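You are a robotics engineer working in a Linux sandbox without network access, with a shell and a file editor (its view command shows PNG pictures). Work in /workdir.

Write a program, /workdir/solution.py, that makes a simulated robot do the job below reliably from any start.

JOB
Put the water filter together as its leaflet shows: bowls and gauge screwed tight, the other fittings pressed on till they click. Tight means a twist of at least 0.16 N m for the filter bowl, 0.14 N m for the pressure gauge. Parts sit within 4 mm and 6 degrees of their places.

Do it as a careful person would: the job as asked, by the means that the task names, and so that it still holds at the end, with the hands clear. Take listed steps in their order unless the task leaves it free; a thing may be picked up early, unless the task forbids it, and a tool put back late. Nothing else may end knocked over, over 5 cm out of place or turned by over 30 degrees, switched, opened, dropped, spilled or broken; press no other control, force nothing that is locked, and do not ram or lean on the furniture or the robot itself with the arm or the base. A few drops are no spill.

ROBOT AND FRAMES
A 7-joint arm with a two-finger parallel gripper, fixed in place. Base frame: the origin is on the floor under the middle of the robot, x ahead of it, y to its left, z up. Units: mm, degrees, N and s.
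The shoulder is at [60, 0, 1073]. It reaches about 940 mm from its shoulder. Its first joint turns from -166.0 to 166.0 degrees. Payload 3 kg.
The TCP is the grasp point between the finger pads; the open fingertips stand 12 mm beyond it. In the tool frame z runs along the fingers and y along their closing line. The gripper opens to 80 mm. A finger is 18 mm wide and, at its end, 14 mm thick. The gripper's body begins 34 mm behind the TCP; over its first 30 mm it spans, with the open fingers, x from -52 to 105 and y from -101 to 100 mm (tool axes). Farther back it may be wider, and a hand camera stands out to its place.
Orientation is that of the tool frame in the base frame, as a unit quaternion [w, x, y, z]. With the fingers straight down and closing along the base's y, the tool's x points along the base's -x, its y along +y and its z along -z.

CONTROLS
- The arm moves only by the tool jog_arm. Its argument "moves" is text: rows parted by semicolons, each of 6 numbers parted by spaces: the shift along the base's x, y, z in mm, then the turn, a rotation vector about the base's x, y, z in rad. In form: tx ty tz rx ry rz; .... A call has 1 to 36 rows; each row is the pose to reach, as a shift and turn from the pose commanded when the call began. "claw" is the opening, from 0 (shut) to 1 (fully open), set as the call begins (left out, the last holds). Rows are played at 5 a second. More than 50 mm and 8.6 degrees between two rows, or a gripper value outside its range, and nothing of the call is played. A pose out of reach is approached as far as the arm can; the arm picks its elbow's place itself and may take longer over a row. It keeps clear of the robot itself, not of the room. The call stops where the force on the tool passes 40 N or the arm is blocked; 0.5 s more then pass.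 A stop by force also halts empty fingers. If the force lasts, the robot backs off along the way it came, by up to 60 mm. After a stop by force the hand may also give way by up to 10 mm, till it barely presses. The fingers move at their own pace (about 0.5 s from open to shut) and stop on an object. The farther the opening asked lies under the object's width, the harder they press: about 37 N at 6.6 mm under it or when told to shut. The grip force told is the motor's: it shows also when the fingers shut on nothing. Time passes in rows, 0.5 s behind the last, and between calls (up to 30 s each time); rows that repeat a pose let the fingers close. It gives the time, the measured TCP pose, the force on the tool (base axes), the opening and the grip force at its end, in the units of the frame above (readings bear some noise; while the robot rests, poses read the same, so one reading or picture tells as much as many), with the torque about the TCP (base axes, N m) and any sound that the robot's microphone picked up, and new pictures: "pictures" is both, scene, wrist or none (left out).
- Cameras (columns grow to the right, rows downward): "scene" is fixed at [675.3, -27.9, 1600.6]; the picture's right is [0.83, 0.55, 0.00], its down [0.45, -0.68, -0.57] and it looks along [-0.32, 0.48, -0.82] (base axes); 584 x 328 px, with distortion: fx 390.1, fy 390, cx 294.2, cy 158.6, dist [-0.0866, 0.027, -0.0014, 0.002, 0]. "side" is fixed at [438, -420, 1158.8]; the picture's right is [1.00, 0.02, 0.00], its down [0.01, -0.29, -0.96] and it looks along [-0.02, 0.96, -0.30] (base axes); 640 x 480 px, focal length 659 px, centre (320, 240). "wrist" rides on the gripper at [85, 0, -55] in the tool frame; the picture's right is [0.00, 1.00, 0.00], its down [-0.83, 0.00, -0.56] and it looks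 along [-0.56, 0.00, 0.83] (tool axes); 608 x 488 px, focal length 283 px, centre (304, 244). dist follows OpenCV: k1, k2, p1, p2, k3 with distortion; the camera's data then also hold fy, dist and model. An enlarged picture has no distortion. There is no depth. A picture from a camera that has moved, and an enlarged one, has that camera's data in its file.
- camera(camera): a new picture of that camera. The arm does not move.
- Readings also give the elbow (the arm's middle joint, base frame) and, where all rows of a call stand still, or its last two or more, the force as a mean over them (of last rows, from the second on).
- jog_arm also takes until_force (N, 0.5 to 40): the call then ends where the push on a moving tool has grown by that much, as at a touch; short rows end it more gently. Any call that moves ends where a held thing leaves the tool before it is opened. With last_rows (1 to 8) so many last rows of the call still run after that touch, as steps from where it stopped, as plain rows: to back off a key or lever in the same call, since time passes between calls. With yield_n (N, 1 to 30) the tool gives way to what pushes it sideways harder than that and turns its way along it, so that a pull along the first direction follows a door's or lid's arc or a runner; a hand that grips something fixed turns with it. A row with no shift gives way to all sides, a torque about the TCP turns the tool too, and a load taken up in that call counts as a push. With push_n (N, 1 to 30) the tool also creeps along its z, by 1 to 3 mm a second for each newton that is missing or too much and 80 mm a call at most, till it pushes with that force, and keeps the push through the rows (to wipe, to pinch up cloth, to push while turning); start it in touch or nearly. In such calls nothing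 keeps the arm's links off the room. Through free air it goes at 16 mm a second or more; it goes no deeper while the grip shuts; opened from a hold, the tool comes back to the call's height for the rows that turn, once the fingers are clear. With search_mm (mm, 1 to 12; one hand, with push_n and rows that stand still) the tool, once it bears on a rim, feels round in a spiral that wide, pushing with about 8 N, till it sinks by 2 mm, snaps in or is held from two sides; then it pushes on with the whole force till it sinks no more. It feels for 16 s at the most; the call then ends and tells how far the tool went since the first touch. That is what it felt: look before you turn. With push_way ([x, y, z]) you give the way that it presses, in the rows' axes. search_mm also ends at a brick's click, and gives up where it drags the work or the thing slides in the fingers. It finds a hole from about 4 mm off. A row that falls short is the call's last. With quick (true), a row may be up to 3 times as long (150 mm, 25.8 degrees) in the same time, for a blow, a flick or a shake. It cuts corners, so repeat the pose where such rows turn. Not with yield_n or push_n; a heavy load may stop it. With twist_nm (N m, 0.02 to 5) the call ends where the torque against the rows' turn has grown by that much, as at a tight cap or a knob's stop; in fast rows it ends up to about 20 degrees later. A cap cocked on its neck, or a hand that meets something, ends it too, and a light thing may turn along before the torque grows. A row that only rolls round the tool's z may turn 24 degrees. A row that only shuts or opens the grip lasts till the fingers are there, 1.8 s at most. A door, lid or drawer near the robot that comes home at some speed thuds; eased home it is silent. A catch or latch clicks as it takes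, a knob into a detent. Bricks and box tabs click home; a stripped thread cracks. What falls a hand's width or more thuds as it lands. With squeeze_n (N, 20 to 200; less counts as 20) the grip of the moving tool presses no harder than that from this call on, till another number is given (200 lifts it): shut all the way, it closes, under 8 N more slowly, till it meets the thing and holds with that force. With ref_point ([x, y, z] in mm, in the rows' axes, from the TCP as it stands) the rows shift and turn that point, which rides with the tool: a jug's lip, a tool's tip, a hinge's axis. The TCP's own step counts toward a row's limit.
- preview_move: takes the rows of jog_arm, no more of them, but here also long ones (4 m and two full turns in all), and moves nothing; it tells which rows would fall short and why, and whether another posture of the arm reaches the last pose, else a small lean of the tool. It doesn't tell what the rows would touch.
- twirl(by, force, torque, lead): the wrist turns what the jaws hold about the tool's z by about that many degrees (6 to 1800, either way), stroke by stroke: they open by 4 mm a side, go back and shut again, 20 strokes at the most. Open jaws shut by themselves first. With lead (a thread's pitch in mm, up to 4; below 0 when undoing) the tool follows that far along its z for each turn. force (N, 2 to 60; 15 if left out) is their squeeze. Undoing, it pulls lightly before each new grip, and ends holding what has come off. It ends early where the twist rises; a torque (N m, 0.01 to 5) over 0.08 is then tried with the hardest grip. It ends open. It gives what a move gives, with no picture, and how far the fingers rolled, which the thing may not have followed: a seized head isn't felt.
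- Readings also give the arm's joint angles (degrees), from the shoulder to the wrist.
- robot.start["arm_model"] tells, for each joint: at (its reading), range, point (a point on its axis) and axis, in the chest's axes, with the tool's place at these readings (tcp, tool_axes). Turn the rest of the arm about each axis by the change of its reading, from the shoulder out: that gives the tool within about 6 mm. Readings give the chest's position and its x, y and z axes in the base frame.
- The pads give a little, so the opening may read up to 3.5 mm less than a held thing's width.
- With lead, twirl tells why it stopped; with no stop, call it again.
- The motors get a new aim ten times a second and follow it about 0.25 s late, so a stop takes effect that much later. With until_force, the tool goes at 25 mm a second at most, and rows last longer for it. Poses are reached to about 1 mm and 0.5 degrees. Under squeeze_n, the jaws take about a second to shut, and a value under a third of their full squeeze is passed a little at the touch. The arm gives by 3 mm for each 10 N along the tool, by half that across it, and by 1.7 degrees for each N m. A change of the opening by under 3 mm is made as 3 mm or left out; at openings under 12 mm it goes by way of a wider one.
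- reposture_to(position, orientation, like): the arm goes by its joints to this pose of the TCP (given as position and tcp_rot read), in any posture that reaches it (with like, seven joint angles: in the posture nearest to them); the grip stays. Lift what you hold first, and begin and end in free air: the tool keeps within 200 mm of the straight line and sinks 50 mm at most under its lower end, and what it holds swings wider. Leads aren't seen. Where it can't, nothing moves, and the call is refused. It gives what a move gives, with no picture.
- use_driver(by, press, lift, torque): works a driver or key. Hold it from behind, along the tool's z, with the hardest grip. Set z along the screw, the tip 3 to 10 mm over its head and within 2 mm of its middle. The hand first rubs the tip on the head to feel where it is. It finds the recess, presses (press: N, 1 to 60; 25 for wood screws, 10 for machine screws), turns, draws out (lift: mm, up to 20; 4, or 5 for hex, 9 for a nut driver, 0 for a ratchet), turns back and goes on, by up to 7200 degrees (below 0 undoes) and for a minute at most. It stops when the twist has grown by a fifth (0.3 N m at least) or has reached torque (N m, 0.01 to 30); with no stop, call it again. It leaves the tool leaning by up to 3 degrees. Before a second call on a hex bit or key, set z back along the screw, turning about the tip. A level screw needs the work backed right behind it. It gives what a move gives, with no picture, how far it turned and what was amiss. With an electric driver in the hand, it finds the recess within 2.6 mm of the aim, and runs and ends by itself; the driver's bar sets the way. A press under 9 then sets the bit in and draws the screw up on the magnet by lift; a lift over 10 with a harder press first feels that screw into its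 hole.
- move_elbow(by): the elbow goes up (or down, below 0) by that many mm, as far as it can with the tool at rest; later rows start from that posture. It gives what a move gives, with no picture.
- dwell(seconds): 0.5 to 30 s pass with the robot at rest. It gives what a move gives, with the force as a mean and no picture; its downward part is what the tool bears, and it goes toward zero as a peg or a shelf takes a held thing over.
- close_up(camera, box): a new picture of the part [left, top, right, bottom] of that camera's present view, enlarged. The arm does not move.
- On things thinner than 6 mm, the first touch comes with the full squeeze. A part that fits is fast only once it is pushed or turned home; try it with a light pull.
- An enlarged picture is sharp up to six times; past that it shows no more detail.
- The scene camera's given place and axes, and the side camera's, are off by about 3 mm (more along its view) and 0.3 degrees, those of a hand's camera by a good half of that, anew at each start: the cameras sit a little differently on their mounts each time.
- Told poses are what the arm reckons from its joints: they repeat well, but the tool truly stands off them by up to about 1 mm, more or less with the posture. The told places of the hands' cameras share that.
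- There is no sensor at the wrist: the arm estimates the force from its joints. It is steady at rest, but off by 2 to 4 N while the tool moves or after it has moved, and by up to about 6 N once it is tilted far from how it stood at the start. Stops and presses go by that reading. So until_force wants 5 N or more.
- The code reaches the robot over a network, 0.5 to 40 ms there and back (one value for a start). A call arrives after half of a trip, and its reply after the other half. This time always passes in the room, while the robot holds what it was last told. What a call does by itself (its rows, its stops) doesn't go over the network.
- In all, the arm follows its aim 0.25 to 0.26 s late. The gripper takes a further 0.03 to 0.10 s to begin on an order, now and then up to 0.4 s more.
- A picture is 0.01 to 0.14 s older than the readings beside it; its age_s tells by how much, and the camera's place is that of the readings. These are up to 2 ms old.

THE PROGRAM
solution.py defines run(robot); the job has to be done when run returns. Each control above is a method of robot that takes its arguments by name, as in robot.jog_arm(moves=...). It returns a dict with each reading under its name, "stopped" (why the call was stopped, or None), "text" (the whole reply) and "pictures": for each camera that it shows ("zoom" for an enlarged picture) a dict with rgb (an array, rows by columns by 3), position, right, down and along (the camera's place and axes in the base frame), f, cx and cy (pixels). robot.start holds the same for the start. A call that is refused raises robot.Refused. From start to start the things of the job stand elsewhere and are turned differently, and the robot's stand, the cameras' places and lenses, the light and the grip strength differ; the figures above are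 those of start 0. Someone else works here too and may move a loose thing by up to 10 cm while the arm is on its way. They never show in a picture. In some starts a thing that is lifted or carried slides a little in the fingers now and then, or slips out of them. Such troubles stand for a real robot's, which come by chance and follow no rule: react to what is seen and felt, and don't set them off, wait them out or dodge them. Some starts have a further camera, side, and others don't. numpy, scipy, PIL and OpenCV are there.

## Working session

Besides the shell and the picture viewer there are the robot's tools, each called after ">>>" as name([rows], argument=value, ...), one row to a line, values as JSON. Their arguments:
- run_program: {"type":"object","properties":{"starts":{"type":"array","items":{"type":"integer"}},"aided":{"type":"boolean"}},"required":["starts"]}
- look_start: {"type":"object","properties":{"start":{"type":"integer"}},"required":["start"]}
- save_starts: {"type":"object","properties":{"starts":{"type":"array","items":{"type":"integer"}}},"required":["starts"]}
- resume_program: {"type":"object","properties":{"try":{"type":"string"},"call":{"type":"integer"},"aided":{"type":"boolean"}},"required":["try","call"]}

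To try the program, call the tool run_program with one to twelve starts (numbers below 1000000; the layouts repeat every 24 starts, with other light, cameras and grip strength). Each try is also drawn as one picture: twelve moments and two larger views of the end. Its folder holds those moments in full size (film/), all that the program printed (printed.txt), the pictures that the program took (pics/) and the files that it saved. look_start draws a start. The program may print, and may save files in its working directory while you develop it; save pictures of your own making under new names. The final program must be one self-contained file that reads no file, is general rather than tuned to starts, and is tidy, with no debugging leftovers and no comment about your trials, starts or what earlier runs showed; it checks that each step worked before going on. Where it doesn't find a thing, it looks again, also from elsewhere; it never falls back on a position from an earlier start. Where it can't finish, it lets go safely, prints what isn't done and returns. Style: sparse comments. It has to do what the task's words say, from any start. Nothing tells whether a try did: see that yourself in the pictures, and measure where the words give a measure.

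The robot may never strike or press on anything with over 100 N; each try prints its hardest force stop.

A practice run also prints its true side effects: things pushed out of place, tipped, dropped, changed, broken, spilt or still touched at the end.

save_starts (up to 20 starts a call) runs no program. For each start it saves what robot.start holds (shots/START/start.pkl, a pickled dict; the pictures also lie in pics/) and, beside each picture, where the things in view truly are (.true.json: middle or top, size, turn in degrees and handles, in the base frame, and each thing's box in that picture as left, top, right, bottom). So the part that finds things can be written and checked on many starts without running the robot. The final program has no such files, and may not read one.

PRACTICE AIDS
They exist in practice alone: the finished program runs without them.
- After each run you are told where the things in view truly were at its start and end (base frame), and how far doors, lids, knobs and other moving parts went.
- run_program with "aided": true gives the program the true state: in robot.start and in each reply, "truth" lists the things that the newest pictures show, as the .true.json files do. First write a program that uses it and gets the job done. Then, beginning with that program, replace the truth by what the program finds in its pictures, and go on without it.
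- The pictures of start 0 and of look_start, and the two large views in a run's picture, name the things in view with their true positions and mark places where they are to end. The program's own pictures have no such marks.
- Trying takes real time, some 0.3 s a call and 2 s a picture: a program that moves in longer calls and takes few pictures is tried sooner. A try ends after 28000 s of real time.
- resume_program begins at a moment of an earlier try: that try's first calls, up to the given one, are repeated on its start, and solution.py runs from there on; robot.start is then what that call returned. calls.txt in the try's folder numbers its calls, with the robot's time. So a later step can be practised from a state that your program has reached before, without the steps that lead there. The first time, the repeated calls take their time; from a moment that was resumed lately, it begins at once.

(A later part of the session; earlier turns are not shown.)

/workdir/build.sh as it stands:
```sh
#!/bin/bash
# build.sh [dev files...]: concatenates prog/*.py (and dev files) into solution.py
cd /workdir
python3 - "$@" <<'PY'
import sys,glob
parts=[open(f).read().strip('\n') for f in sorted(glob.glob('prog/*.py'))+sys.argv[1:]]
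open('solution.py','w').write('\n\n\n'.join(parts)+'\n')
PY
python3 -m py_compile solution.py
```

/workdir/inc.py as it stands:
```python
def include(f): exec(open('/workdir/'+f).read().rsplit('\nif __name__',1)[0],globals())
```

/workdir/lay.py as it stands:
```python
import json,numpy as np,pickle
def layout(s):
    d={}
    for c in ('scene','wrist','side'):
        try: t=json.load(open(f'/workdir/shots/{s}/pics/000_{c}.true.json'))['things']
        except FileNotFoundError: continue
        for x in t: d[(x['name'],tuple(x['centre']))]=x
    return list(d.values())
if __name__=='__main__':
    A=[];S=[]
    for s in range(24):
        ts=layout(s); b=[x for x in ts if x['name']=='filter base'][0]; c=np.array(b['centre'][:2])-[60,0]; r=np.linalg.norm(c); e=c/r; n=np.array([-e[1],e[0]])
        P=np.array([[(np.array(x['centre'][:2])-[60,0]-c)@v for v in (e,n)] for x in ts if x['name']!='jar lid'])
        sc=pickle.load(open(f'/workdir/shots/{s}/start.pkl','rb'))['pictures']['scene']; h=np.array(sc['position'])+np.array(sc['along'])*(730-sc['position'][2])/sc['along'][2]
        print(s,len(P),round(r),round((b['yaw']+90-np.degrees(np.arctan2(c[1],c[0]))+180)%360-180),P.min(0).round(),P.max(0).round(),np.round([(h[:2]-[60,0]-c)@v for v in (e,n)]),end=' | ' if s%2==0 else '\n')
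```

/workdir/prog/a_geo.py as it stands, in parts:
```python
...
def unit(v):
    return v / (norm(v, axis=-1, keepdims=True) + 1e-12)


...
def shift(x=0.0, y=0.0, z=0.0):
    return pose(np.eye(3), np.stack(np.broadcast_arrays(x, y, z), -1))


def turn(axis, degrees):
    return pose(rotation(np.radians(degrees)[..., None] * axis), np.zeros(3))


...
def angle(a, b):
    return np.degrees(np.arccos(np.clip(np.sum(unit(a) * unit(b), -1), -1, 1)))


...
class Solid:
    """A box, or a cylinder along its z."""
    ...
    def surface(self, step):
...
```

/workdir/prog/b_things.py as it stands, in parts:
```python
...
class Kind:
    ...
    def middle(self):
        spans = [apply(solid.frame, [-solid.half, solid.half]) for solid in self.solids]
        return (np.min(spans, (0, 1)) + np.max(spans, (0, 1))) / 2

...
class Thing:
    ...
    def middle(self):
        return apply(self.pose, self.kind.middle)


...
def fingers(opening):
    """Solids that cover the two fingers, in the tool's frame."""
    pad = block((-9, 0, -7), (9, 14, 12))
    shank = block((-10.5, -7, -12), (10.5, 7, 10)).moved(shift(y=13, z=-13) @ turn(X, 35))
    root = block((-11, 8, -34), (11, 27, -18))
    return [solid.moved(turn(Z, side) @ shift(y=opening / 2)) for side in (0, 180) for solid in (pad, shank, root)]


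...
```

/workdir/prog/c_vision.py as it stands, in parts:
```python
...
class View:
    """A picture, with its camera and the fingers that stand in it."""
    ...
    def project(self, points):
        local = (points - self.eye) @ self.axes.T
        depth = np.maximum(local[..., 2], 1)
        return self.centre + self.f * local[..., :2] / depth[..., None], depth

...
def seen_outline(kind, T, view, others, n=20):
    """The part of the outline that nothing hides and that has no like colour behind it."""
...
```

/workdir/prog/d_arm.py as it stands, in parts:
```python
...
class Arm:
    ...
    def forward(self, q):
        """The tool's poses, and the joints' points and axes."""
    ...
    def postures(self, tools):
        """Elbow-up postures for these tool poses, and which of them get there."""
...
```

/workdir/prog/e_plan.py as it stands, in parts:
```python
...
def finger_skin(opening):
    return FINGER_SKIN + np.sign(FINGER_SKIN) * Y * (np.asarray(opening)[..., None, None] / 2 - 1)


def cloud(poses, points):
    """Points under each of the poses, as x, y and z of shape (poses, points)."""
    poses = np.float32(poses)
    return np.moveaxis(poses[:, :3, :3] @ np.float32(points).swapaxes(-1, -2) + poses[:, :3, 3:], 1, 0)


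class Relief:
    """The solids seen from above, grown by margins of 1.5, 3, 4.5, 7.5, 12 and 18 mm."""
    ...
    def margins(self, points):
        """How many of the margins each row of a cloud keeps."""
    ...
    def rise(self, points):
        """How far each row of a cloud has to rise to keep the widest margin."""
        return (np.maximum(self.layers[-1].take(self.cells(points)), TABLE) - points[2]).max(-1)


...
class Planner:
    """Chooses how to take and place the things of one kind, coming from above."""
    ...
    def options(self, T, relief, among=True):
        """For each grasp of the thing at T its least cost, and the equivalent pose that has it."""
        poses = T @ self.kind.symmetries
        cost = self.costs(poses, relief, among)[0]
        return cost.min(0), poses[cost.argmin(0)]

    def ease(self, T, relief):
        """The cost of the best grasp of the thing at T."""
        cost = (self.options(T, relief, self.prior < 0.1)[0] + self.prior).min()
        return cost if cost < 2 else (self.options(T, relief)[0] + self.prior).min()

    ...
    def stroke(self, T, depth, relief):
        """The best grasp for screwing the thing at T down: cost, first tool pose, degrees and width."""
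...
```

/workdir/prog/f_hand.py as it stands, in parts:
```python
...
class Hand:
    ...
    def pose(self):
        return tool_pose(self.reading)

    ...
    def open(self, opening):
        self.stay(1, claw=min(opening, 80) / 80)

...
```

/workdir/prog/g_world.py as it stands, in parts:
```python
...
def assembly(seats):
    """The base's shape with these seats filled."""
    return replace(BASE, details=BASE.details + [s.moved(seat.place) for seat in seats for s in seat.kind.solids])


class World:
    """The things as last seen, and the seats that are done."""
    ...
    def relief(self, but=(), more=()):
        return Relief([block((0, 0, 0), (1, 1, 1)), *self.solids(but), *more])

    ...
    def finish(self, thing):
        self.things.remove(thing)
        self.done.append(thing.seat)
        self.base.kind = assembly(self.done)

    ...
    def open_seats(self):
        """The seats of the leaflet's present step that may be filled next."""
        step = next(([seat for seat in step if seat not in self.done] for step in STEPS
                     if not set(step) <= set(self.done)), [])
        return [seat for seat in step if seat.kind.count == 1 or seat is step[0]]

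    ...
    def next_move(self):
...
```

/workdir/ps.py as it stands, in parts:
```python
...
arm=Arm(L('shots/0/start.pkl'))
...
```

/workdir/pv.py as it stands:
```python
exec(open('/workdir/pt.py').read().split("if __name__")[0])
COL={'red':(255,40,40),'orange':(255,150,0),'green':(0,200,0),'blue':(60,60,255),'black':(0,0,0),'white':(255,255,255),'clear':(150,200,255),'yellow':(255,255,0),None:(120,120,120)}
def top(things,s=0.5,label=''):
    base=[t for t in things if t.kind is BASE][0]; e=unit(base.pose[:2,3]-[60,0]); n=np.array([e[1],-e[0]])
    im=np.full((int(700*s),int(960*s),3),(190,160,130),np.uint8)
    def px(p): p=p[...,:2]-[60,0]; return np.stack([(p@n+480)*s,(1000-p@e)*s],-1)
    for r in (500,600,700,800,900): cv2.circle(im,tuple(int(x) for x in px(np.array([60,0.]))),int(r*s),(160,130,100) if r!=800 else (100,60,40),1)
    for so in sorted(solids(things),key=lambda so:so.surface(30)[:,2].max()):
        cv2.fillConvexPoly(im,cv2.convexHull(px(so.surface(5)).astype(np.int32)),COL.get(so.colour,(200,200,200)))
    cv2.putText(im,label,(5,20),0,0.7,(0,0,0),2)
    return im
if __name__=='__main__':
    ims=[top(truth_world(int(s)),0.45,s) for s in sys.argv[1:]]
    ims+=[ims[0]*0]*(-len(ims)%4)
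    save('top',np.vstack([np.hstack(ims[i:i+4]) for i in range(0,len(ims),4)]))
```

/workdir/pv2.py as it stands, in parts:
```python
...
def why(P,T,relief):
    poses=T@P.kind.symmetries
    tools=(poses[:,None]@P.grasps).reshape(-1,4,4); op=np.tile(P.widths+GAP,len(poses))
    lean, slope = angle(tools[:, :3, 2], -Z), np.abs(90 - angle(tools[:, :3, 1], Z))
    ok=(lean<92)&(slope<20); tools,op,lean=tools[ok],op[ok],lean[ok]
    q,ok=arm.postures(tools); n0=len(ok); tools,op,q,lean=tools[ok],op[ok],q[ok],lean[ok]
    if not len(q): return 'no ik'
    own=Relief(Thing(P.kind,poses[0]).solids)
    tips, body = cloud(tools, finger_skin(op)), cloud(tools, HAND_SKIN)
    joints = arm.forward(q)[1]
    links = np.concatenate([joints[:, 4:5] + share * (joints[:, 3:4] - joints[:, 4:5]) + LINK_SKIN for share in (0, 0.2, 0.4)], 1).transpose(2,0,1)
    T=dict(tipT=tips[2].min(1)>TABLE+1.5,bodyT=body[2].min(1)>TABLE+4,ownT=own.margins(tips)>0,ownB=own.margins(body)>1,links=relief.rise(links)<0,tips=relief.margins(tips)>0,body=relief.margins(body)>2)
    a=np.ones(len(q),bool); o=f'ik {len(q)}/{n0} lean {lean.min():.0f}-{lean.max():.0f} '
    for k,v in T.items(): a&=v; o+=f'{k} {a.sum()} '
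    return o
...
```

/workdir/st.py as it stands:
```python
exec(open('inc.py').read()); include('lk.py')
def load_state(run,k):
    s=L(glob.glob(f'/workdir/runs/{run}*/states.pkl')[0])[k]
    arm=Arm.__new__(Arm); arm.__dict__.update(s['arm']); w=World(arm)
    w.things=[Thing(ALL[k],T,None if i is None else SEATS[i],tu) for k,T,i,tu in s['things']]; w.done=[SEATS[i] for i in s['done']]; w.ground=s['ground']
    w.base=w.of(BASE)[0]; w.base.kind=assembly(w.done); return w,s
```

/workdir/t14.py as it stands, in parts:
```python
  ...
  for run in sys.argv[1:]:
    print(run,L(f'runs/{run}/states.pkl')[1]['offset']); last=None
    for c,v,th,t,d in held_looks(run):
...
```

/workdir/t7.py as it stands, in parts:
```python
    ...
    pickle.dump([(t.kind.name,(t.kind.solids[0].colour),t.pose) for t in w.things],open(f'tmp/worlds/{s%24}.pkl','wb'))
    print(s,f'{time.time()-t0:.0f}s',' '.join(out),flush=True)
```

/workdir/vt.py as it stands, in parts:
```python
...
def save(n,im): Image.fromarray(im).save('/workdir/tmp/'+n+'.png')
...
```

>>> resume_program(try="022_start59", call=166)

```text
start 59: the program ran to its end; ended at 466 s after 12 calls; force stops 0; side effects: wf bowl0 is still touched; picture: runs/024_start59/film.png
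truly, at the start (base frame, mm): filter base middle [460.0, 537.0, 770.0], turned -45.0 degrees; cartridge seal middle [225.0, 540.0, 736.0], turned -36.0 degrees; sediment cartridge middle [305.0, 634.0, 777.0], turned -77.0 degrees; cartridge seal middle [276.0, 496.0, 736.0], turned 0.0 degrees; carbon cartridge middle [363.0, 791.0, 777.0], turned 83.0 degrees; cartridge seal middle [226.0, 647.0, 736.0], turned -133.0 degrees; ceramic cartridge middle [413.0, 422.0, 777.0], turned 38.0 degrees; filter bowl middle [629.0, 554.0, 758.0], turned 114.0 degrees; filter bowl middle [651.0, 403.0, 758.0], turned 40.0 degrees; filter bowl middle [545.0, 325.0, 758.0], turned 151.0 degrees; inlet elbow middle [420.0, 725.0, 740.0], turned -141.0 degrees; pressure gauge middle [289.0, 383.0, 744.0], turned -107.0 degrees; drain cap middle [382.0, 362.0, 740.0], turned -3.0 degrees; tap knob middle [549.0, 641.0, 742.0], turned -132.0 degrees; filter spout middle [425.0, 253.0, 815.0], turned -45.0 degrees; spout holder middle [423.0, 255.0, 743.0], turned -45.0 degrees
truly, at the end (base frame, mm): filter base middle [462.0, 542.0, 770.0], turned -43.0 degrees; cartridge seal middle [543.0, 504.0, 784.0], turned -4.0 degrees; sediment cartridge middle [418.0, 619.0, 837.0], turned -103.0 degrees; cartridge seal middle [418.0, 619.0, 784.0], turned -43.0 degrees; carbon cartridge middle [480.0, 561.0, 837.0], turned -85.0 degrees; cartridge seal middle [480.0, 561.0, 784.0], turned -86.0 degrees; ceramic cartridge middle [543.0, 503.0, 837.0], turned 71.0 degrees; filter bowl middle [480.0, 561.0, 832.0], turned -27.0 degrees; filter bowl middle [651.0, 403.0, 758.0], turned 40.0 degrees; filter bowl middle [545.0, 325.0, 758.0], turned 151.0 degrees; inlet elbow middle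 [164.0, 658.0, 740.0], turned 59.0 degrees; pressure gauge middle [289.0, 383.0, 744.0], turned -107.0 degrees; drain cap middle [382.0, 362.0, 740.0], turned -3.0 degrees; tap knob middle [590.0, 573.0, 742.0], turned -130.0 degrees; filter spout middle [425.0, 253.0, 815.0], turned -45.0 degrees; water filter leaflet middle [607.0, 815.0, 863.0], turned -43.0 degrees
open 454.6 [480.7, 551.6, 888.7] [4.2, -3.8, -0.3] [-0.02, -0.07, -0.17] 66.8 0.1 
stay 456.1 [480.7, 551.7, 888.8] [4.3, -3.5, -0.4] [-0.04, -0.1, -0.18] 66.8 0.2 
open80 457.5 [484.1, 549.1, 888.6] [5.7, -5.2, -0.5] [-0.02, 0.04, -0.1] 79.2 0.0 
stay 459.0 [484.1, 549.1, 888.6] [5.6, -5.3, -0.5] [-0.02, 0.06, -0.1] 79.2 0.0 
shut 461.7 [479.4, 556.0, 889.3] [1.6, 8.4, 0.4] [-0.03, 0.01, -0.2] 55.2 20.5 
open 463.4 [482.8, 554.2, 888.9] [5.0, -5.1, 0.7] [-0.05, 0.03, -0.11] 66.8 0.0 
stay 465.0 [482.8, 554.2, 888.9] [5.0, -5.2, 0.6] [-0.03, 0.02, -0.1] 66.8 0.0 
up 466.2 [481.5, 554.7, 888.8] [-1.9, 2.0, -0.5] [-0.05, -0.01, -0.15] 67.6 0.8 stopped in row 4: the force on the tool changed by as much as was asked; the commanded pose now lies on the row's line, as far along as the tool got
```

```bash
cd /workdir && python3 -c "
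import cv2
im=cv2.imread('runs/024_start59/m.png'); print(im.shape); cv2.imwrite('tmp/m.png',cv2.resize(im,None,fx=1200/im.shape[1],fy=1200/im.shape[1],interpolation=cv2.INTER_AREA))"
```

```text
(976, 1216, 3)
```

View /workdir/tmp/m.png

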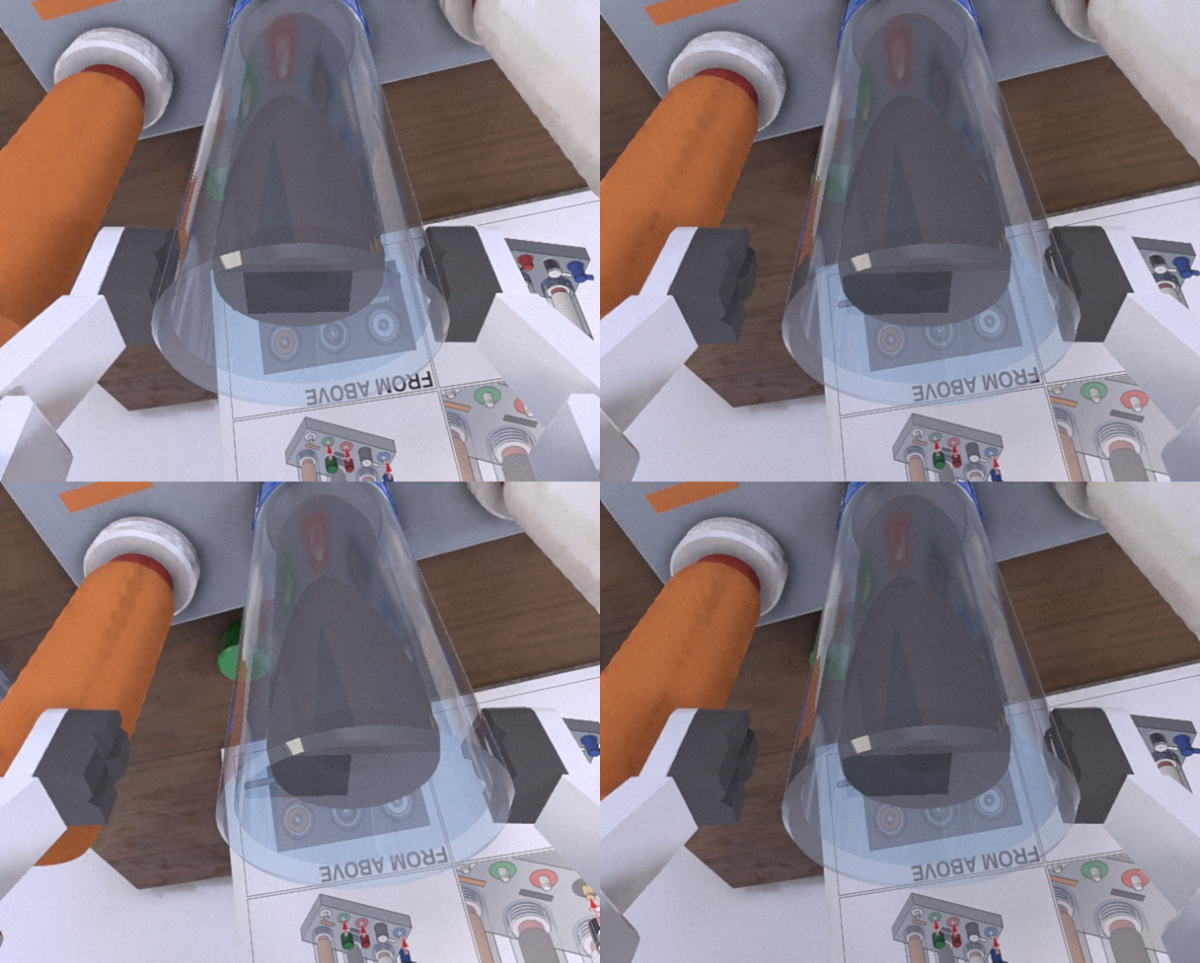

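```bash
cd /workdir && cat > solution.py <<'EOF'
import numpy as np, cv2
from scipy.spatial.transform import Rotation
def run(robot):
    def call(tag, rows, **k):
        r = robot.jog_arm(moves="; ".join(" ".join(f"{v:.4f}" for v in row) for row in rows), **k)
        print(tag, r["time"], r["position"], r["ft_force"], r["wrist_torque"], r["width"], (r["stopped"] or "")[:50])
        return r
    w,x,y,z=robot.start["tcp_rot"]; R=Rotation.from_quat([x,y,z,w]).as_matrix()
    Z=[(0,)*6]
    call("open", Z, claw=0.84)
    for name,ax,deg in (("y",1,6),("y",1,12),("x",0,4),("x",0,8)):
        rows=[(0,0,0,*R[:,ax]*np.radians(deg)*s) for s in (0.5,1,1,0.5,0,-0.5,-1,-1,-0.5,0,0)]
        call(f"rock {name}{deg}", rows)
    call("up", [(0,0,3*k,0,0,0) for k in range(1,12)], until_force=8)
EOF
```

```text
(no output)
```

>>> resume_program(try="022_start59", call=166)

```text
start 59: the program ran to its end; ended at 469 s after 6 calls; force stops 0; side effects: none; picture: runs/025_start59/film.png
truly, at the start (base frame, mm): filter base middle [460.0, 537.0, 770.0], turned -45.0 degrees; cartridge seal middle [225.0, 540.0, 736.0], turned -36.0 degrees; sediment cartridge middle [305.0, 634.0, 777.0], turned -77.0 degrees; cartridge seal middle [276.0, 496.0, 736.0], turned 0.0 degrees; carbon cartridge middle [363.0, 791.0, 777.0], turned 83.0 degrees; cartridge seal middle [226.0, 647.0, 736.0], turned -133.0 degrees; ceramic cartridge middle [413.0, 422.0, 777.0], turned 38.0 degrees; filter bowl middle [629.0, 554.0, 758.0], turned 114.0 degrees; filter bowl middle [651.0, 403.0, 758.0], turned 40.0 degrees; filter bowl middle [545.0, 325.0, 758.0], turned 151.0 degrees; inlet elbow middle [420.0, 725.0, 740.0], turned -141.0 degrees; pressure gauge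 middle [289.0, 383.0, 744.0], turned -107.0 degrees; drain cap middle [382.0, 362.0, 740.0], turned -3.0 degrees; tap knob middle [549.0, 641.0, 742.0], turned -132.0 degrees; filter spout middle [425.0, 253.0, 815.0], turned -45.0 degrees; spout holder middle [423.0, 255.0, 743.0], turned -45.0 degrees
truly, at the end (base frame, mm): filter base middle [470.0, 543.0, 770.0], turned -16.0 degrees; cartridge seal middle [560.0, 545.0, 784.0], turned 23.0 degrees; sediment cartridge middle [395.0, 591.0, 837.0], turned -76.0 degrees; cartridge seal middle [395.0, 592.0, 784.0], turned -16.0 degrees; carbon cartridge middle [478.0, 568.0, 837.0], turned -58.0 degrees; cartridge seal middle [477.0, 568.0, 784.0], turned -59.0 degrees; ceramic cartridge middle [560.0, 545.0, 837.0], turned 98.0 degrees; filter bowl middle [477.0, 568.0, 832.0], turned -27.0 degrees; filter bowl middle [651.0, 403.0, 758.0], turned 40.0 degrees; filter bowl middle [545.0, 325.0, 758.0], turned 151.0 degrees; inlet elbow middle [164.0, 658.0, 740.0], turned 59.0 degrees; pressure gauge middle [289.0, 383.0, 744.0], turned -107.0 degrees; drain cap middle [382.0, 362.0, 740.0], turned -3.0 degrees; tap knob middle [598.0, 602.0, 742.0], turned -141.0 degrees; filter spout middle [425.0, 253.0, 815.0], turned -45.0 degrees; water filter leaflet middle [607.0, 815.0, 863.0], turned -43.0 degrees
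open 455.0 [480.9, 551.9, 888.7] [5.8, -4.0, -0.8] [-0.14, 0.32, -0.16] 66.8 
rock y6 457.7 [482.3, 559.1, 889.5] [6.1, 6.7, 2.0] [0.13, 0.08, -0.01] 67.6 
rock y12 460.4 [478.9, 561.0, 889.3] [3.8, 9.7, 2.1] [-0.09, 0.29, -0.26] 68.0 
rock x4 463.1 [477.5, 561.1, 888.0] [-2.1, 6.7, 0.3] [-0.07, -0.04, -0.1] 68.0 
rock x8 465.9 [477.7, 561.0, 888.3] [-1.3, 6.5, 0.9] [-0.09, 0.08, -0.25] 68.0 
up 468.6 [479.6, 557.3, 919.8] [0.8, 1.1, -0.8] [-0.18, 0.13, -0.14] 67.2
```

```bash
cd /workdir && cat > solution.py <<'EOF'
import numpy as np, cv2
from scipy.spatial.transform import Rotation
def run(robot):
    def call(tag, rows, **k):
        r = robot.jog_arm(moves="; ".join(" ".join(f"{v:.4f}" for v in row) for row in rows), **k)
        print(tag, r["position"], r["ft_force"], r["width"], (r["stopped"] or "")[:50])
        return r
    w,x,y,z=robot.start["tcp_rot"]; R=Rotation.from_quat([x,y,z,w]).as_matrix()
    Z=[(0,)*6]
    def test():
        call("  shut", Z*4, claw=0, squeeze_n=20); call("  open", Z*2, claw=0.84)
    call("open", Z, claw=0.77)
    call("down", [(0,0,-2*k,0,0,0) for k in (1,2,3,4,4,4)]); call("up", [(0,0,2*k,0,0,0) for k in (1,2,3,4,4,4)])
    test()
    for name,ax,deg in (("x",0,3),("y",1,4)):
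        call("open", Z, claw=0.77)
        rows=[(0,0,0,*R[:,ax]*np.radians(deg)*s) for s in (0.5,1,1,0.5,0,-0.5,-1,-1,-0.5,0,0)]
        call(f"rock {name}{deg}", rows); test()
    call("up", [(0,0,3*k,0,0,0) for k in range(1,12)], until_force=8)
EOF
```

```text
(no output)
```

>>> resume_program(try="022_start59", call=166)

```text
start 59: the program ran to its end; ended at 477 s after 14 calls; force stops 0; side effects: none; picture: runs/026_start59/film.png
truly, at the start (base frame, mm): filter base middle [460.0, 537.0, 770.0], turned -45.0 degrees; cartridge seal middle [225.0, 540.0, 736.0], turned -36.0 degrees; sediment cartridge middle [305.0, 634.0, 777.0], turned -77.0 degrees; cartridge seal middle [276.0, 496.0, 736.0], turned 0.0 degrees; carbon cartridge middle [363.0, 791.0, 777.0], turned 83.0 degrees; cartridge seal middle [226.0, 647.0, 736.0], turned -133.0 degrees; ceramic cartridge middle [413.0, 422.0, 777.0], turned 38.0 degrees; filter bowl middle [629.0, 554.0, 758.0], turned 114.0 degrees; filter bowl middle [651.0, 403.0, 758.0], turned 40.0 degrees; filter bowl middle [545.0, 325.0, 758.0], turned 151.0 degrees; inlet elbow middle [420.0, 725.0, 740.0], turned -141.0 degrees; pressure gauge middle [289.0, 383.0, 744.0], turned -107.0 degrees; drain cap middle [382.0, 362.0, 740.0], turned -3.0 degrees; tap knob middle [549.0, 641.0, 742.0], turned -132.0 degrees; filter spout middle [425.0, 253.0, 815.0], turned -45.0 degrees; spout holder middle [423.0, 255.0, 743.0], turned -45.0 degrees
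truly, at the end (base frame, mm): filter base middle [463.0, 540.0, 770.0], turned -44.0 degrees; cartridge seal middle [542.0, 500.0, 784.0], turned -5.0 degrees; sediment cartridge middle [420.0, 618.0, 837.0], turned -105.0 degrees; cartridge seal middle [420.0, 618.0, 784.0], turned -44.0 degrees; carbon cartridge middle [481.0, 559.0, 837.0], turned -86.0 degrees; cartridge seal middle [481.0, 559.0, 784.0], turned -87.0 degrees; ceramic cartridge middle [542.0, 500.0, 837.0], turned 70.0 degrees; filter bowl middle [481.0, 559.0, 832.0], turned -27.0 degrees; filter bowl middle [651.0, 403.0, 758.0], turned 40.0 degrees; filter bowl middle [545.0, 325.0, 758.0], turned 151.0 degrees; inlet elbow middle [164.0, 658.0, 740.0], turned 59.0 degrees; pressure gauge middle [289.0, 383.0, 744.0], turned -107.0 degrees; drain cap middle [382.0, 362.0, 740.0], turned -3.0 degrees; tap knob middle [590.0, 573.0, 742.0], turned -130.0 degrees; filter spout middle [425.0, 253.0, 815.0], turned -45.0 degrees; water filter leaflet middle [607.0, 815.0, 863.0], turned -43.0 degrees
open [479.5, 553.6, 888.8] [4.8, 0.1, -1.1] 60.8 
down [480.2, 554.7, 888.6] [-4.1, -12.5, 19.4] 60.4 
up [479.8, 554.2, 888.9] [-1.4, -9.1, 6.1] 60.8 
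  shut [478.7, 556.1, 888.9] [-3.1, -6.4, 5.1] 55.2 
  open [481.8, 553.4, 888.9] [5.4, -3.9, 1.2] 66.8 
open [480.8, 555.4, 889.0] [5.5, -1.2, 0.6] 62.4 
rock x3 [479.6, 557.1, 887.0] [0.8, 1.0, 0.1] 62.8 
  shut [478.8, 557.9, 887.2] [-0.7, 3.6, 0.2] 55.6 
  open [479.9, 556.8, 887.4] [0.5, 0.7, 1.3] 67.6 
open [479.9, 556.8, 887.3] [0.4, 0.7, 1.4] 60.4 
rock y4 [479.5, 557.5, 886.7] [0.5, 1.0, -0.2] 60.4 
  shut [479.2, 557.8, 887.2] [1.1, 3.7, 0.7] 55.6 
  open [479.8, 557.0, 886.8] [0.1, 0.9, 1.0] 67.6 
up [479.9, 556.8, 920.2] [0.9, 1.0, -0.3] 67.6
```

```bash
cd /workdir
cat pv.py | sed -n '/^COL=/,/^if __name__/p'; cat > why.py <<'EOF'
exec(open('inc.py').read()); include('st.py'); include('pv2.py')
if __name__=='__main__':
    ims=[]
    for a in sys.argv[1:]:
        run,k=a.split(':'); w,s=load_state(run,int(k)); w.arm.mishaps=[]
        ims.append(top(w.things,0.6,a))
        for seat in w.open_seats():
            for t in w.of(seat.kind):
                P=Planner(arm,t.kind); print(a,t.kind.name,t.middle.round(),'tilt',angle(t.pose[:3,2],Z).round(),'ease %.1f %.1f'%(P.ease(t.pose,w.relief([t])),P.ease(t.pose,w.relief(w.of(*PARTS)))),why(P,t.pose,w.relief([t])))
    save('top',np.hstack(ims))
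EOF
export OMP_NUM_THREADS=1; ./build.sh; python3 why.py 022_start54:-1 022_start55:-1 022_start56:-1
```

```text
COL={'red':(255,40,40),'orange':(255,150,0),'green':(0,200,0),'blue':(60,60,255),'black':(0,0,0),'white':(255,255,255),'clear':(150,200,255),'yellow':(255,255,0),None:(120,120,120)}
def top(things,s=0.5,label=''):
    base=[t for t in things if t.kind is BASE][0]; e=unit(base.pose[:2,3]-[60,0]); n=np.array([e[1],-e[0]])
    im=np.full((int(700*s),int(960*s),3),(190,160,130),np.uint8)
    def px(p): p=p[...,:2]-[60,0]; return np.stack([(p@n+480)*s,(1000-p@e)*s],-1)
    for r in (500,600,700,800,900): cv2.circle(im,tuple(int(x) for x in px(np.array([60,0.]))),int(r*s),(160,130,100) if r!=800 else (100,60,40),1)
    for so in sorted(solids(things),key=lambda so:so.surface(30)[:,2].max()):
        cv2.fillConvexPoly(im,cv2.convexHull(px(so.surface(5)).astype(np.int32)),COL.get(so.colour,(200,200,200)))
    cv2.putText(im,label,(5,20),0,0.7,(0,0,0),2)
    return im
if __name__=='__main__':Traceback (most recent call last):
  File "/workdir/why.py", line 5, in <module>
    run,k=a.split(':'); w,s=load_state(run,int(k)); w.arm.mishaps=[]
                            ~~~~~~~~~~^^^^^^^^^^^^
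  File "<string>", line 6, in load_state
IndexError: list index out of range
```

```bash
cd /workdir && cat wv.py | sed -n '1,/^if __name__/p'; sed -n 1,30p vt.py
```

```text
exec(open('/workdir/vt.py').read().replace('[a-c]','[a-g]'))
KINDS=[BASE,LEAFLET,HOLDER,*LIDS,*PARTS]
def kind_of(n,c): return [k for k in KINDS if k.name==n and (n!='jar lid' or k.marks[0].colour==c)][0]
def mkview(d,opening=80):
    v=View.__new__(View); v.__dict__.update(d); v.p={'rgb':d['rgb']}; v.rgb=np.float32(d['rgb']); v.size=np.array(v.rgb.shape[1::-1])
    v.fingers=[Solid(v.tool@s.frame,s.half+1.5) for s in fingers(d.get('opening',opening))]; return v
def load_world(f):
    d=L(f); return [Thing(kind_of(n,c),T) for n,c,T in d['things']],[mkview(v) for v in d['views']]
from lay import layout
def survey_views(s):
    if s<36: return [V(f'runs/010_start{s}/s{k}.pkl') for k in range(3)]
    return load_world(glob.glob(f'runs/01[78]_start{s}/world.pkl')[0])[1]
def true_base(s):
    x=[x for x in layout(s%24) if x['name']=='filter base'][0]; return true_poses(x)[0]
if __name__=='__main__':
import sys,time,pickle,glob,json
exec(''.join(open(f).read() for f in sorted(glob.glob('/workdir/prog/[a-c]_*.py'))))
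from PIL import Image
np.set_printoptions(precision=2,suppress=True,linewidth=160)
def L(f): return pickle.load(open(f,'rb'))
OFFS=L('/workdir/tmp/offs.pkl')
def V(f,off=None,gain=None):
    if off is None: off=OFFS.get(int(f.split('start')[1].split('/')[0]),(0,0,0)) if '010_' in f else (0,0,0)
    p=L(f); a=(p,tool_pose({'tcp_rot':p['rot'],'position':p['tcp']}),p['width'],np.array(off,float))
    if gain is None: gain=white_gain(View(*a,1),p['width'])
    v=View(*a,gain); v.p=p; return v
def draw(v,things,s=2,extra=()):
    im=cv2.resize(v.p['rgb'],None,fx=s,fy=s,interpolation=cv2.INTER_CUBIC)
    for t in things:
        if not t.kind.marks: continue
        oth=[x for o in things if o is not t for x in o.solids]+v.fingers
        P=seen_outline(t.kind,t.pose,v,oth)[0]
        for u in v.project(P)[0]: cv2.circle(im,(int((u[0]+.5)*s),int((u[1]+.5)*s)),1 if s>1.5 else 0,(0,255,0),-1)
    return im
def save(n,im): Image.fromarray(im).save('/workdir/tmp/'+n+'.png')
def yaw(T): return np.degrees(np.arctan2(T[1,0],T[0,0]))
NAMES={'filter base':BASE,'cartridge seal':SEAL,'filter bowl':BOWL,'carbon cartridge':CARBON,'tap knob':KNOB,'pressure gauge':GAUGE,'filter spout':SPOUT,'inlet elbow':ELBOW,'sediment cartridge':SEDIMENT,'ceramic cartridge':CERAMIC,'drain cap':CAP}
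def truths(vs):
    d={}
    for v in vs:
        for x in v.p['truth']: d[(x['name'],tuple(np.round(np.array(x['centre'])/3)))]=x
    return list(d.values())
def true_poses(x):
    k=NAMES[x['name']]; c=np.array(x['centre'],float); Rz=turn(Z,x['yaw'])
    if k is SPOUT: return [shift(*c)@Rz@shift(-29.5,0,-73.5)]
```

```bash
cd /workdir && cat > h.py <<'EOF'
# common offline harness: exec(open('/workdir/h.py').read())
import sys,time,pickle,glob,json,os,re
exec(''.join(open(f).read()+'\n' for f in sorted(glob.glob('/workdir/prog/*.py'))))
from PIL import Image
np.set_printoptions(precision=1,suppress=True,linewidth=160)
def L(f): return pickle.load(open(f,'rb'))
def save(n,im): Image.fromarray(im).save('/workdir/tmp/'+n+'.png')
ALL=[BASE,LEAFLET,HOLDER,*LIDS,*PARTS]
arm=Arm(L('/workdir/shots/0/start.pkl'))
def kind_of(n,c): return [k for k in ALL if k.name==n and (n!='jar lid' or k.marks[0].colour==c)][0]
def mkview(d):
    v=View.__new__(View); v.__dict__.update(d); v.u8=d['rgb']; v.rgb=np.float32(d['rgb']); v.size=np.array(v.rgb.shape[1::-1])
    v.fingers=[Solid(v.tool@s.frame,s.half+1.5) for s in fingers(d.get('opening',80))]; return v
def draw(v,things,s=2):
    im=cv2.resize(np.uint8(np.clip(v.rgb,0,255)),None,fx=s,fy=s,interpolation=cv2.INTER_CUBIC)
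    for t in things:
        if not (t.kind.marks or t.kind.edges): continue
        oth=[x for o in things if o is not t for x in o.solids]+v.fingers
        P=seen_outline(t.kind,t.pose,v,oth)[0]
        for u in v.project(P)[0]: cv2.circle(im,(int((u[0]+.5)*s),int((u[1]+.5)*s)),1 if s>1.5 else 0,(0,255,0),-1)
    return im
def rundir(run): return glob.glob(f'/workdir/runs/{run}*')[0]
def state_world(s):
    w=World(arm); arm.mishaps=[]
    w.things=[Thing(ALL[k],T,None if i is None else SEATS[i],tu) for k,T,i,tu in s['things']]; w.done=[SEATS[i] for i in s['done']]; w.ground=s['ground']
    if w.of(BASE): w.base=w.of(BASE)[0]; w.base.kind=assembly(w.done)
    return w
def load_state(run,k): s=L(rundir(run)+'/states.pkl')[k]; return state_world(s),s
def load_look(run,call):
    d=L(rundir(run)+f'/look{call:04d}.pkl'); s=d['state']; v=mkview(d['view']); w=state_world(s); held=None
    if s['held'] and s['held'][0] is not None: held=w.things[s['held'][0]]; held.pose=v.tool@inv(s['held'][6])
    return v,w,held,d
def looks(run): return sorted(int(f[-8:-4]) for f in glob.glob(rundir(run)+'/look*.pkl'))
def world_of(s):
    w=World(arm); arm.mishaps=[]; w.things=[Thing(kind_of(n,c),T) for n,c,T in L(f'/workdir/tmp/worlds/{s}.pkl')]; w.base=w.of(BASE)[0]
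    w.ground=cv2.convexHull(np.float32([t.pose[:2,3] if t.kind is LEAFLET else t.middle[:2] for t in w.things]))
    return w
def any_world(a): return load_state(a.split(':')[0],int(a.split(':')[1]))[0] if ':' in a else world_of(int(a))
def lean(T): return int(angle(-T[:3,2],Z))
def solids(things): return [s for t in things for s in t.solids]
COL={'red':(255,40,40),'orange':(255,150,0),'green':(0,200,0),'blue':(60,60,255),'black':(0,0,0),'white':(255,255,255),'clear':(150,200,255),'yellow':(255,255,0),None:(120,120,120)}
def top(things,s=0.5,label='',ground=None):
    e=unit([t for t in things if t.kind is LEAFLET or t.kind.name=='filter base'][0].pose[:2,3]-[60,0]); n=np.array([e[1],-e[0]])
    im=np.full((int(700*s),int(960*s),3),(190,160,130),np.uint8)
    def px(p): p=p[...,:2]-[60,0]; return np.stack([(p@n+480)*s,(1000-p@e)*s],-1)
    for r in (500,600,700,800,900): cv2.circle(im,tuple(int(x) for x in px(np.array([60,0.]))),int(r*s),(160,130,100) if r!=800 else (100,60,40),1)
    for so in sorted(solids(things),key=lambda so:so.surface(30)[:,2].max()):
        cv2.fillConvexPoly(im,cv2.convexHull(px(so.surface(5)).astype(np.int32)),COL.get(so.colour,(200,200,200)))
    if ground is not None: cv2.polylines(im,[px(ground.reshape(-1,2)).astype(np.int32)],True,(255,0,255),1)
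    cv2.putText(im,label,(5,20),0,0.7,(0,0,0),2)
    return im
def grid(ims,cols):
    ims=list(ims)
    while len(ims)%cols: ims.append(ims[0]*0)
    return np.vstack([np.hstack(ims[i:i+cols]) for i in range(0,len(ims),cols)])
def why(P,T,relief):
    poses=T@P.kind.symmetries
    tools=(poses[:,None]@P.grasps).reshape(-1,4,4); op=np.tile(P.widths+GAP,len(poses))
    lean, slope = angle(tools[:, :3, 2], -Z), np.abs(90 - angle(tools[:, :3, 1], Z))
    ok=(lean<92)&(slope<20); tools,op,lean=tools[ok],op[ok],lean[ok]
    if not len(op): return 'no grasp'
    q,ok=arm.postures(tools); n0=len(ok); tools,op,q,lean=tools[ok],op[ok],q[ok],lean[ok]
    if not len(q): return 'no ik'
    own=Relief(Thing(P.kind,poses[0]).solids)
    tips, body = cloud(tools, finger_skin(op)), cloud(tools, HAND_SKIN)
    joints = arm.forward(q)[1]
    links = np.concatenate([joints[:, 4:5] + share * (joints[:, 3:4] - joints[:, 4:5]) + LINK_SKIN for share in (0, 0.2, 0.4)], 1).transpose(2,0,1)
    T=dict(tipT=tips[2].min(1)>TABLE+1.5,bodyT=body[2].min(1)>TABLE+4,ownT=own.margins(tips)>0,ownB=own.margins(body)>1,links=relief.rise(links)<0,tips=relief.margins(tips)>0,body=relief.margins(body)>2)
    a=np.ones(len(q),bool); o=f'ik {len(q)}/{n0} lean {lean.min():.0f}-{lean.max():.0f} '
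    for k,v in T.items(): a&=v; o+=f'{k} {a.sum()} '
    return o
EOF
cat > why.py <<'EOF'
exec(open('/workdir/h.py').read())
ims=[]
for a in sys.argv[1:]:
    w=any_world(a); ims.append(top(w.things,0.5,a,w.ground))
    for seat in w.open_seats():
        for t in w.of(seat.kind):
            P=Planner(arm,t.kind); print(a,t.kind.name,t.middle.round(),'tilt',angle(t.pose[:3,2],Z).round(),'ease %.1f %.1f'%(P.ease(t.pose,w.relief([t])),P.ease(t.pose,w.relief(w.of(*PARTS)))),why(P,t.pose,w.relief([t])))
save('top',grid(ims,min(3,len(ims))))
EOF
cat > lk.py <<'EOF'
# lk.py RUN COLS CALL[:x0,y0,x1,y1[:scale]] ... : draws the looks with the believed state
exec(open('/workdir/h.py').read())
ims=[]
for a in sys.argv[3:]:
    c,*box=a.split(':'); v,w,held,d=load_look(sys.argv[1],int(c))
    if box:
        x0,y0,x1,y1=map(int,box[0].split(',')); s=int(box[1]) if len(box)>1 else 2; im=draw(v,w.things,s)[y0*s:y1*s,x0*s:x1*s]
    else: im=draw(v,w.things,1)
    ims.append(np.ascontiguousarray(im)); cv2.putText(ims[-1],c,(3,14),0,0.5,(255,255,0),1)
save('lk',grid(ims,int(sys.argv[2])))
EOF
export OMP_NUM_THREADS=1; python3 why.py 022_start54:-1 022_start55:-1 022_start56:-1
```

```text
022_start54:-1 pressure gauge [382. 459. 744.] tilt 180.0 ease inf inf ik 120/288 lean 90-90 tipT 40 bodyT 0 ownT 0 ownB 0 links 0 tips 0 body 0 
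022_start55:-1 tap knob [495. 703. 745.] tilt 90.0 ease inf inf ik 94/312 lean 15-68 tipT 18 bodyT 6 ownT 6 ownB 6 links 0 tips 0 body 0 
022_start56:-1 inlet elbow [198. 587. 740.] tilt 90.0 ease inf inf ik 160/204 lean 0-90 tipT 66 bodyT 41 ownT 41 ownB 41 links 41 tips 0 body 0 
```

View /workdir/tmp/top.png

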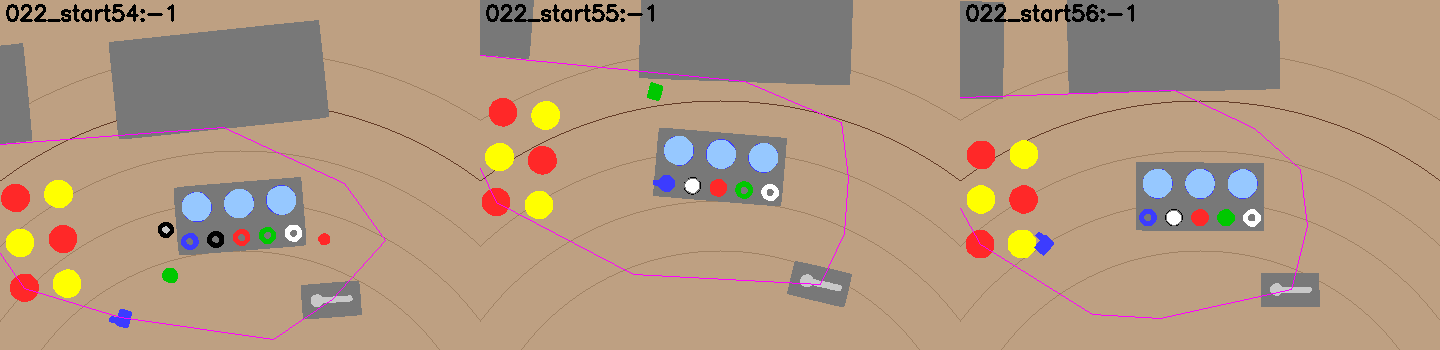

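```bash
cd /workdir && cat > ps.py <<'EOF'
exec(open('/workdir/h.py').read())
SH={SEAL:'s',SEDIMENT:'W',CARBON:'K',CERAMIC:'O',BOWL:'B',GAUGE:'G',KNOB:'kn',CAP:'cap',ELBOW:'E',SPOUT:'sp'}
def simulate(w,stop=None):
    out=[]
    for it in range(45):
        if not w.open_seats(): return ' '.join(out)+f' OK{it}'
        m=w.next_move()
        if m is None: return ' '.join(out)+' STUCK '+str([s.kind.name for s in w.open_seats()])
        o=SH.get(m.thing.kind,'BASE')+{'seat':'','table':'>t','stub':'>p'}.get(m.goal,'>'+m.goal)
        if m.cost>3 or m.goal!='seat': o+=f'{m.cost:.0f}({lean(m.source@m.grasp)},{lean(m.target@m.grasp)})'
        w.put(m.thing,m.rest); m.thing.seat=m.seat if m.goal in('seat','stub') else None
        if m.goal=='seat':
            if m.seat.turns:
                r=Planner(arm,m.thing.kind).stroke(m.thing.pose,m.seat.thread,w.relief([m.thing]))
                if r[0]>3: o+=f'/{r[0]:.0f}:{r[2]:.0f}'
            w.finish(m.thing)
        out.append(o)
    return ' '.join(out)+' LOOP'
if __name__=='__main__':
  for s in sys.argv[1:]:
    t0=time.time(); o=simulate(any_world(s)); print(s,f'{time.time()-t0:.0f}s',o,flush=True)
EOF
export OMP_NUM_THREADS=1; python3 - <<'EOF'
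exec(open('/workdir/h.py').read())
save('top',grid([top(world_of(s).things,0.5,str(s)) for s in (2,15,19,20,22,10)],3))
EOF
(python3 ps.py 2 19 22 > tmp/a.txt &  python3 ps.py 20 10 > tmp/b.txt; wait; cat tmp/a.txt tmp/b.txt)
```

```text
2 26s s s s K O W B4(52,37) B>t6(7,82) B B>t8(0,0) B4(52,37) G/8:45 kn cap11(22,22) STUCK ['inlet elbow']
19 7s s s s W O K B B>t6(15,75) B STUCK ['filter bowl']
22 12s s s s O W K B>t8(0,0) B3(52,37) B>t9(0,0) B4(52,37) STUCK ['filter bowl']
20 16s s s O>t3(0,0) s O W K B>t6(0,0) B3(52,37) B4(52,37) STUCK ['filter bowl']
10 23s s s s W K O B4(52,37) B>t8(0,0) B4(52,37) B5(44,44) G/4:52 kn cap8(30,29) E>t11(29,45) E3(22,22) sp OK16
```

View /workdir/tmp/top.png

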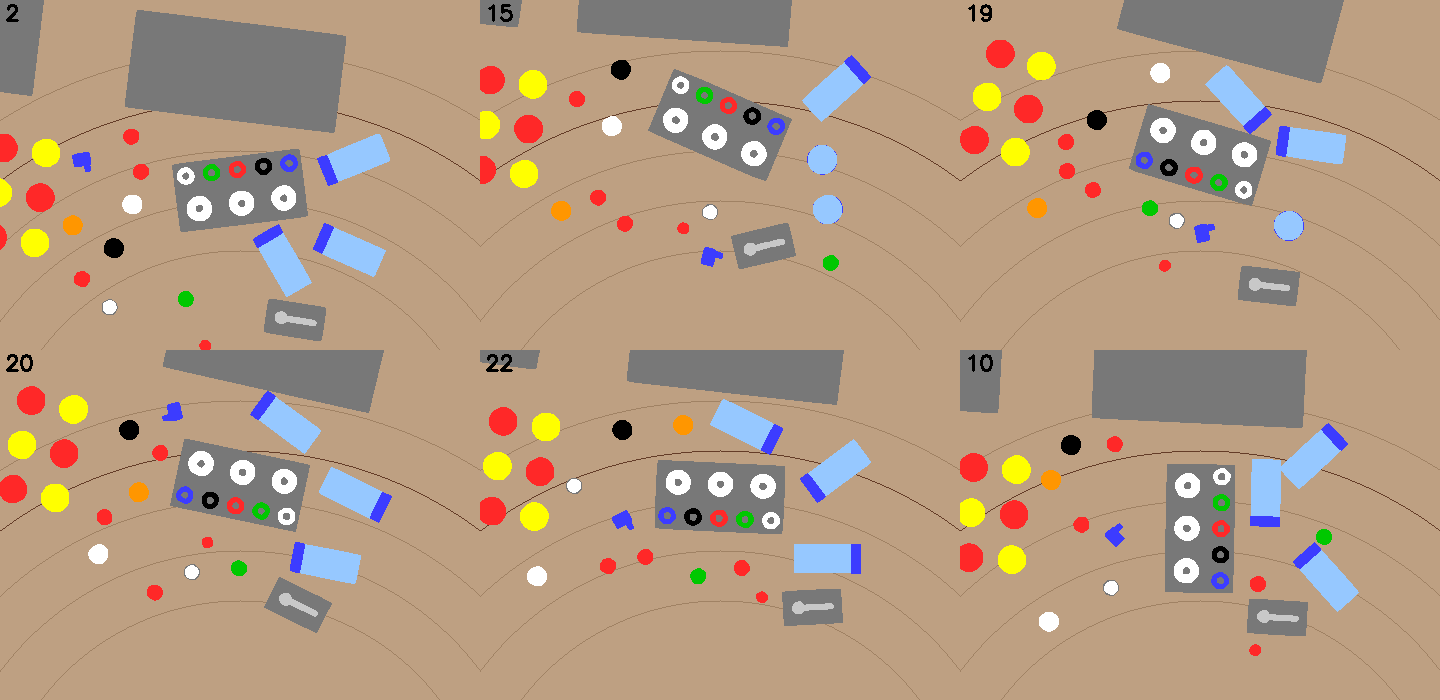

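```bash
cd /workdir && export OMP_NUM_THREADS=1; cat > t15.py <<'EOF'
exec(open('/workdir/h.py').read())
class P2(Planner):
    def __init__(s,arm,kind,skews,backs,gap):
        s.arm,s.kind,s.held=arm,kind,None
        ch=[(g,g.frame@turn(X,sk)@turn(Y,t)@DOWN@shift(z=-b),0) for g in kind.grips for sk in skews for b in backs for t in TILTS]
        s.grips,s.grasps,s.prior=map(np.array,zip(*ch)); s.widths=np.array([gap for g in s.grips])
for s in (19,20,22,15):
    w=world_of(s)
    t=max(w.of(BOWL),key=lambda t:norm(t.middle[:2]-[60,0]))
    loose=w.of(*PARTS); o=f'{s} r{norm(t.middle[:2]-[60,0]):.0f} '
    for name,P in (('plain',Planner(arm,BOWL)),('back',P2(arm,BOWL,[0],[3,7,10],57)),('skew',P2(arm,BOWL,[-24,24],[3,7],70))):
        o+=f' | {name}'
        for but in ([t],loose,loose+[w.base]):
            c=P.options(t.pose,w.relief(but))[0]; o+=f' {c.min():.1f}'
    print(o)
EOF
python3 t15.py
```

```text
19 r805  | plain inf inf 0.0 | back inf inf 0.0 | skew 3.5 3.5 0.0
20 r860  | plain inf inf 2.6 | back inf inf 2.5 | skew inf 2.4 0.5
22 r848  | plain inf inf inf | back inf inf 2.7 | skew inf inf 2.4
15 r855  | plain inf 0.1 0.1 | back 4.7 0.1 0.1 | skew 0.6 0.1 0.1
```

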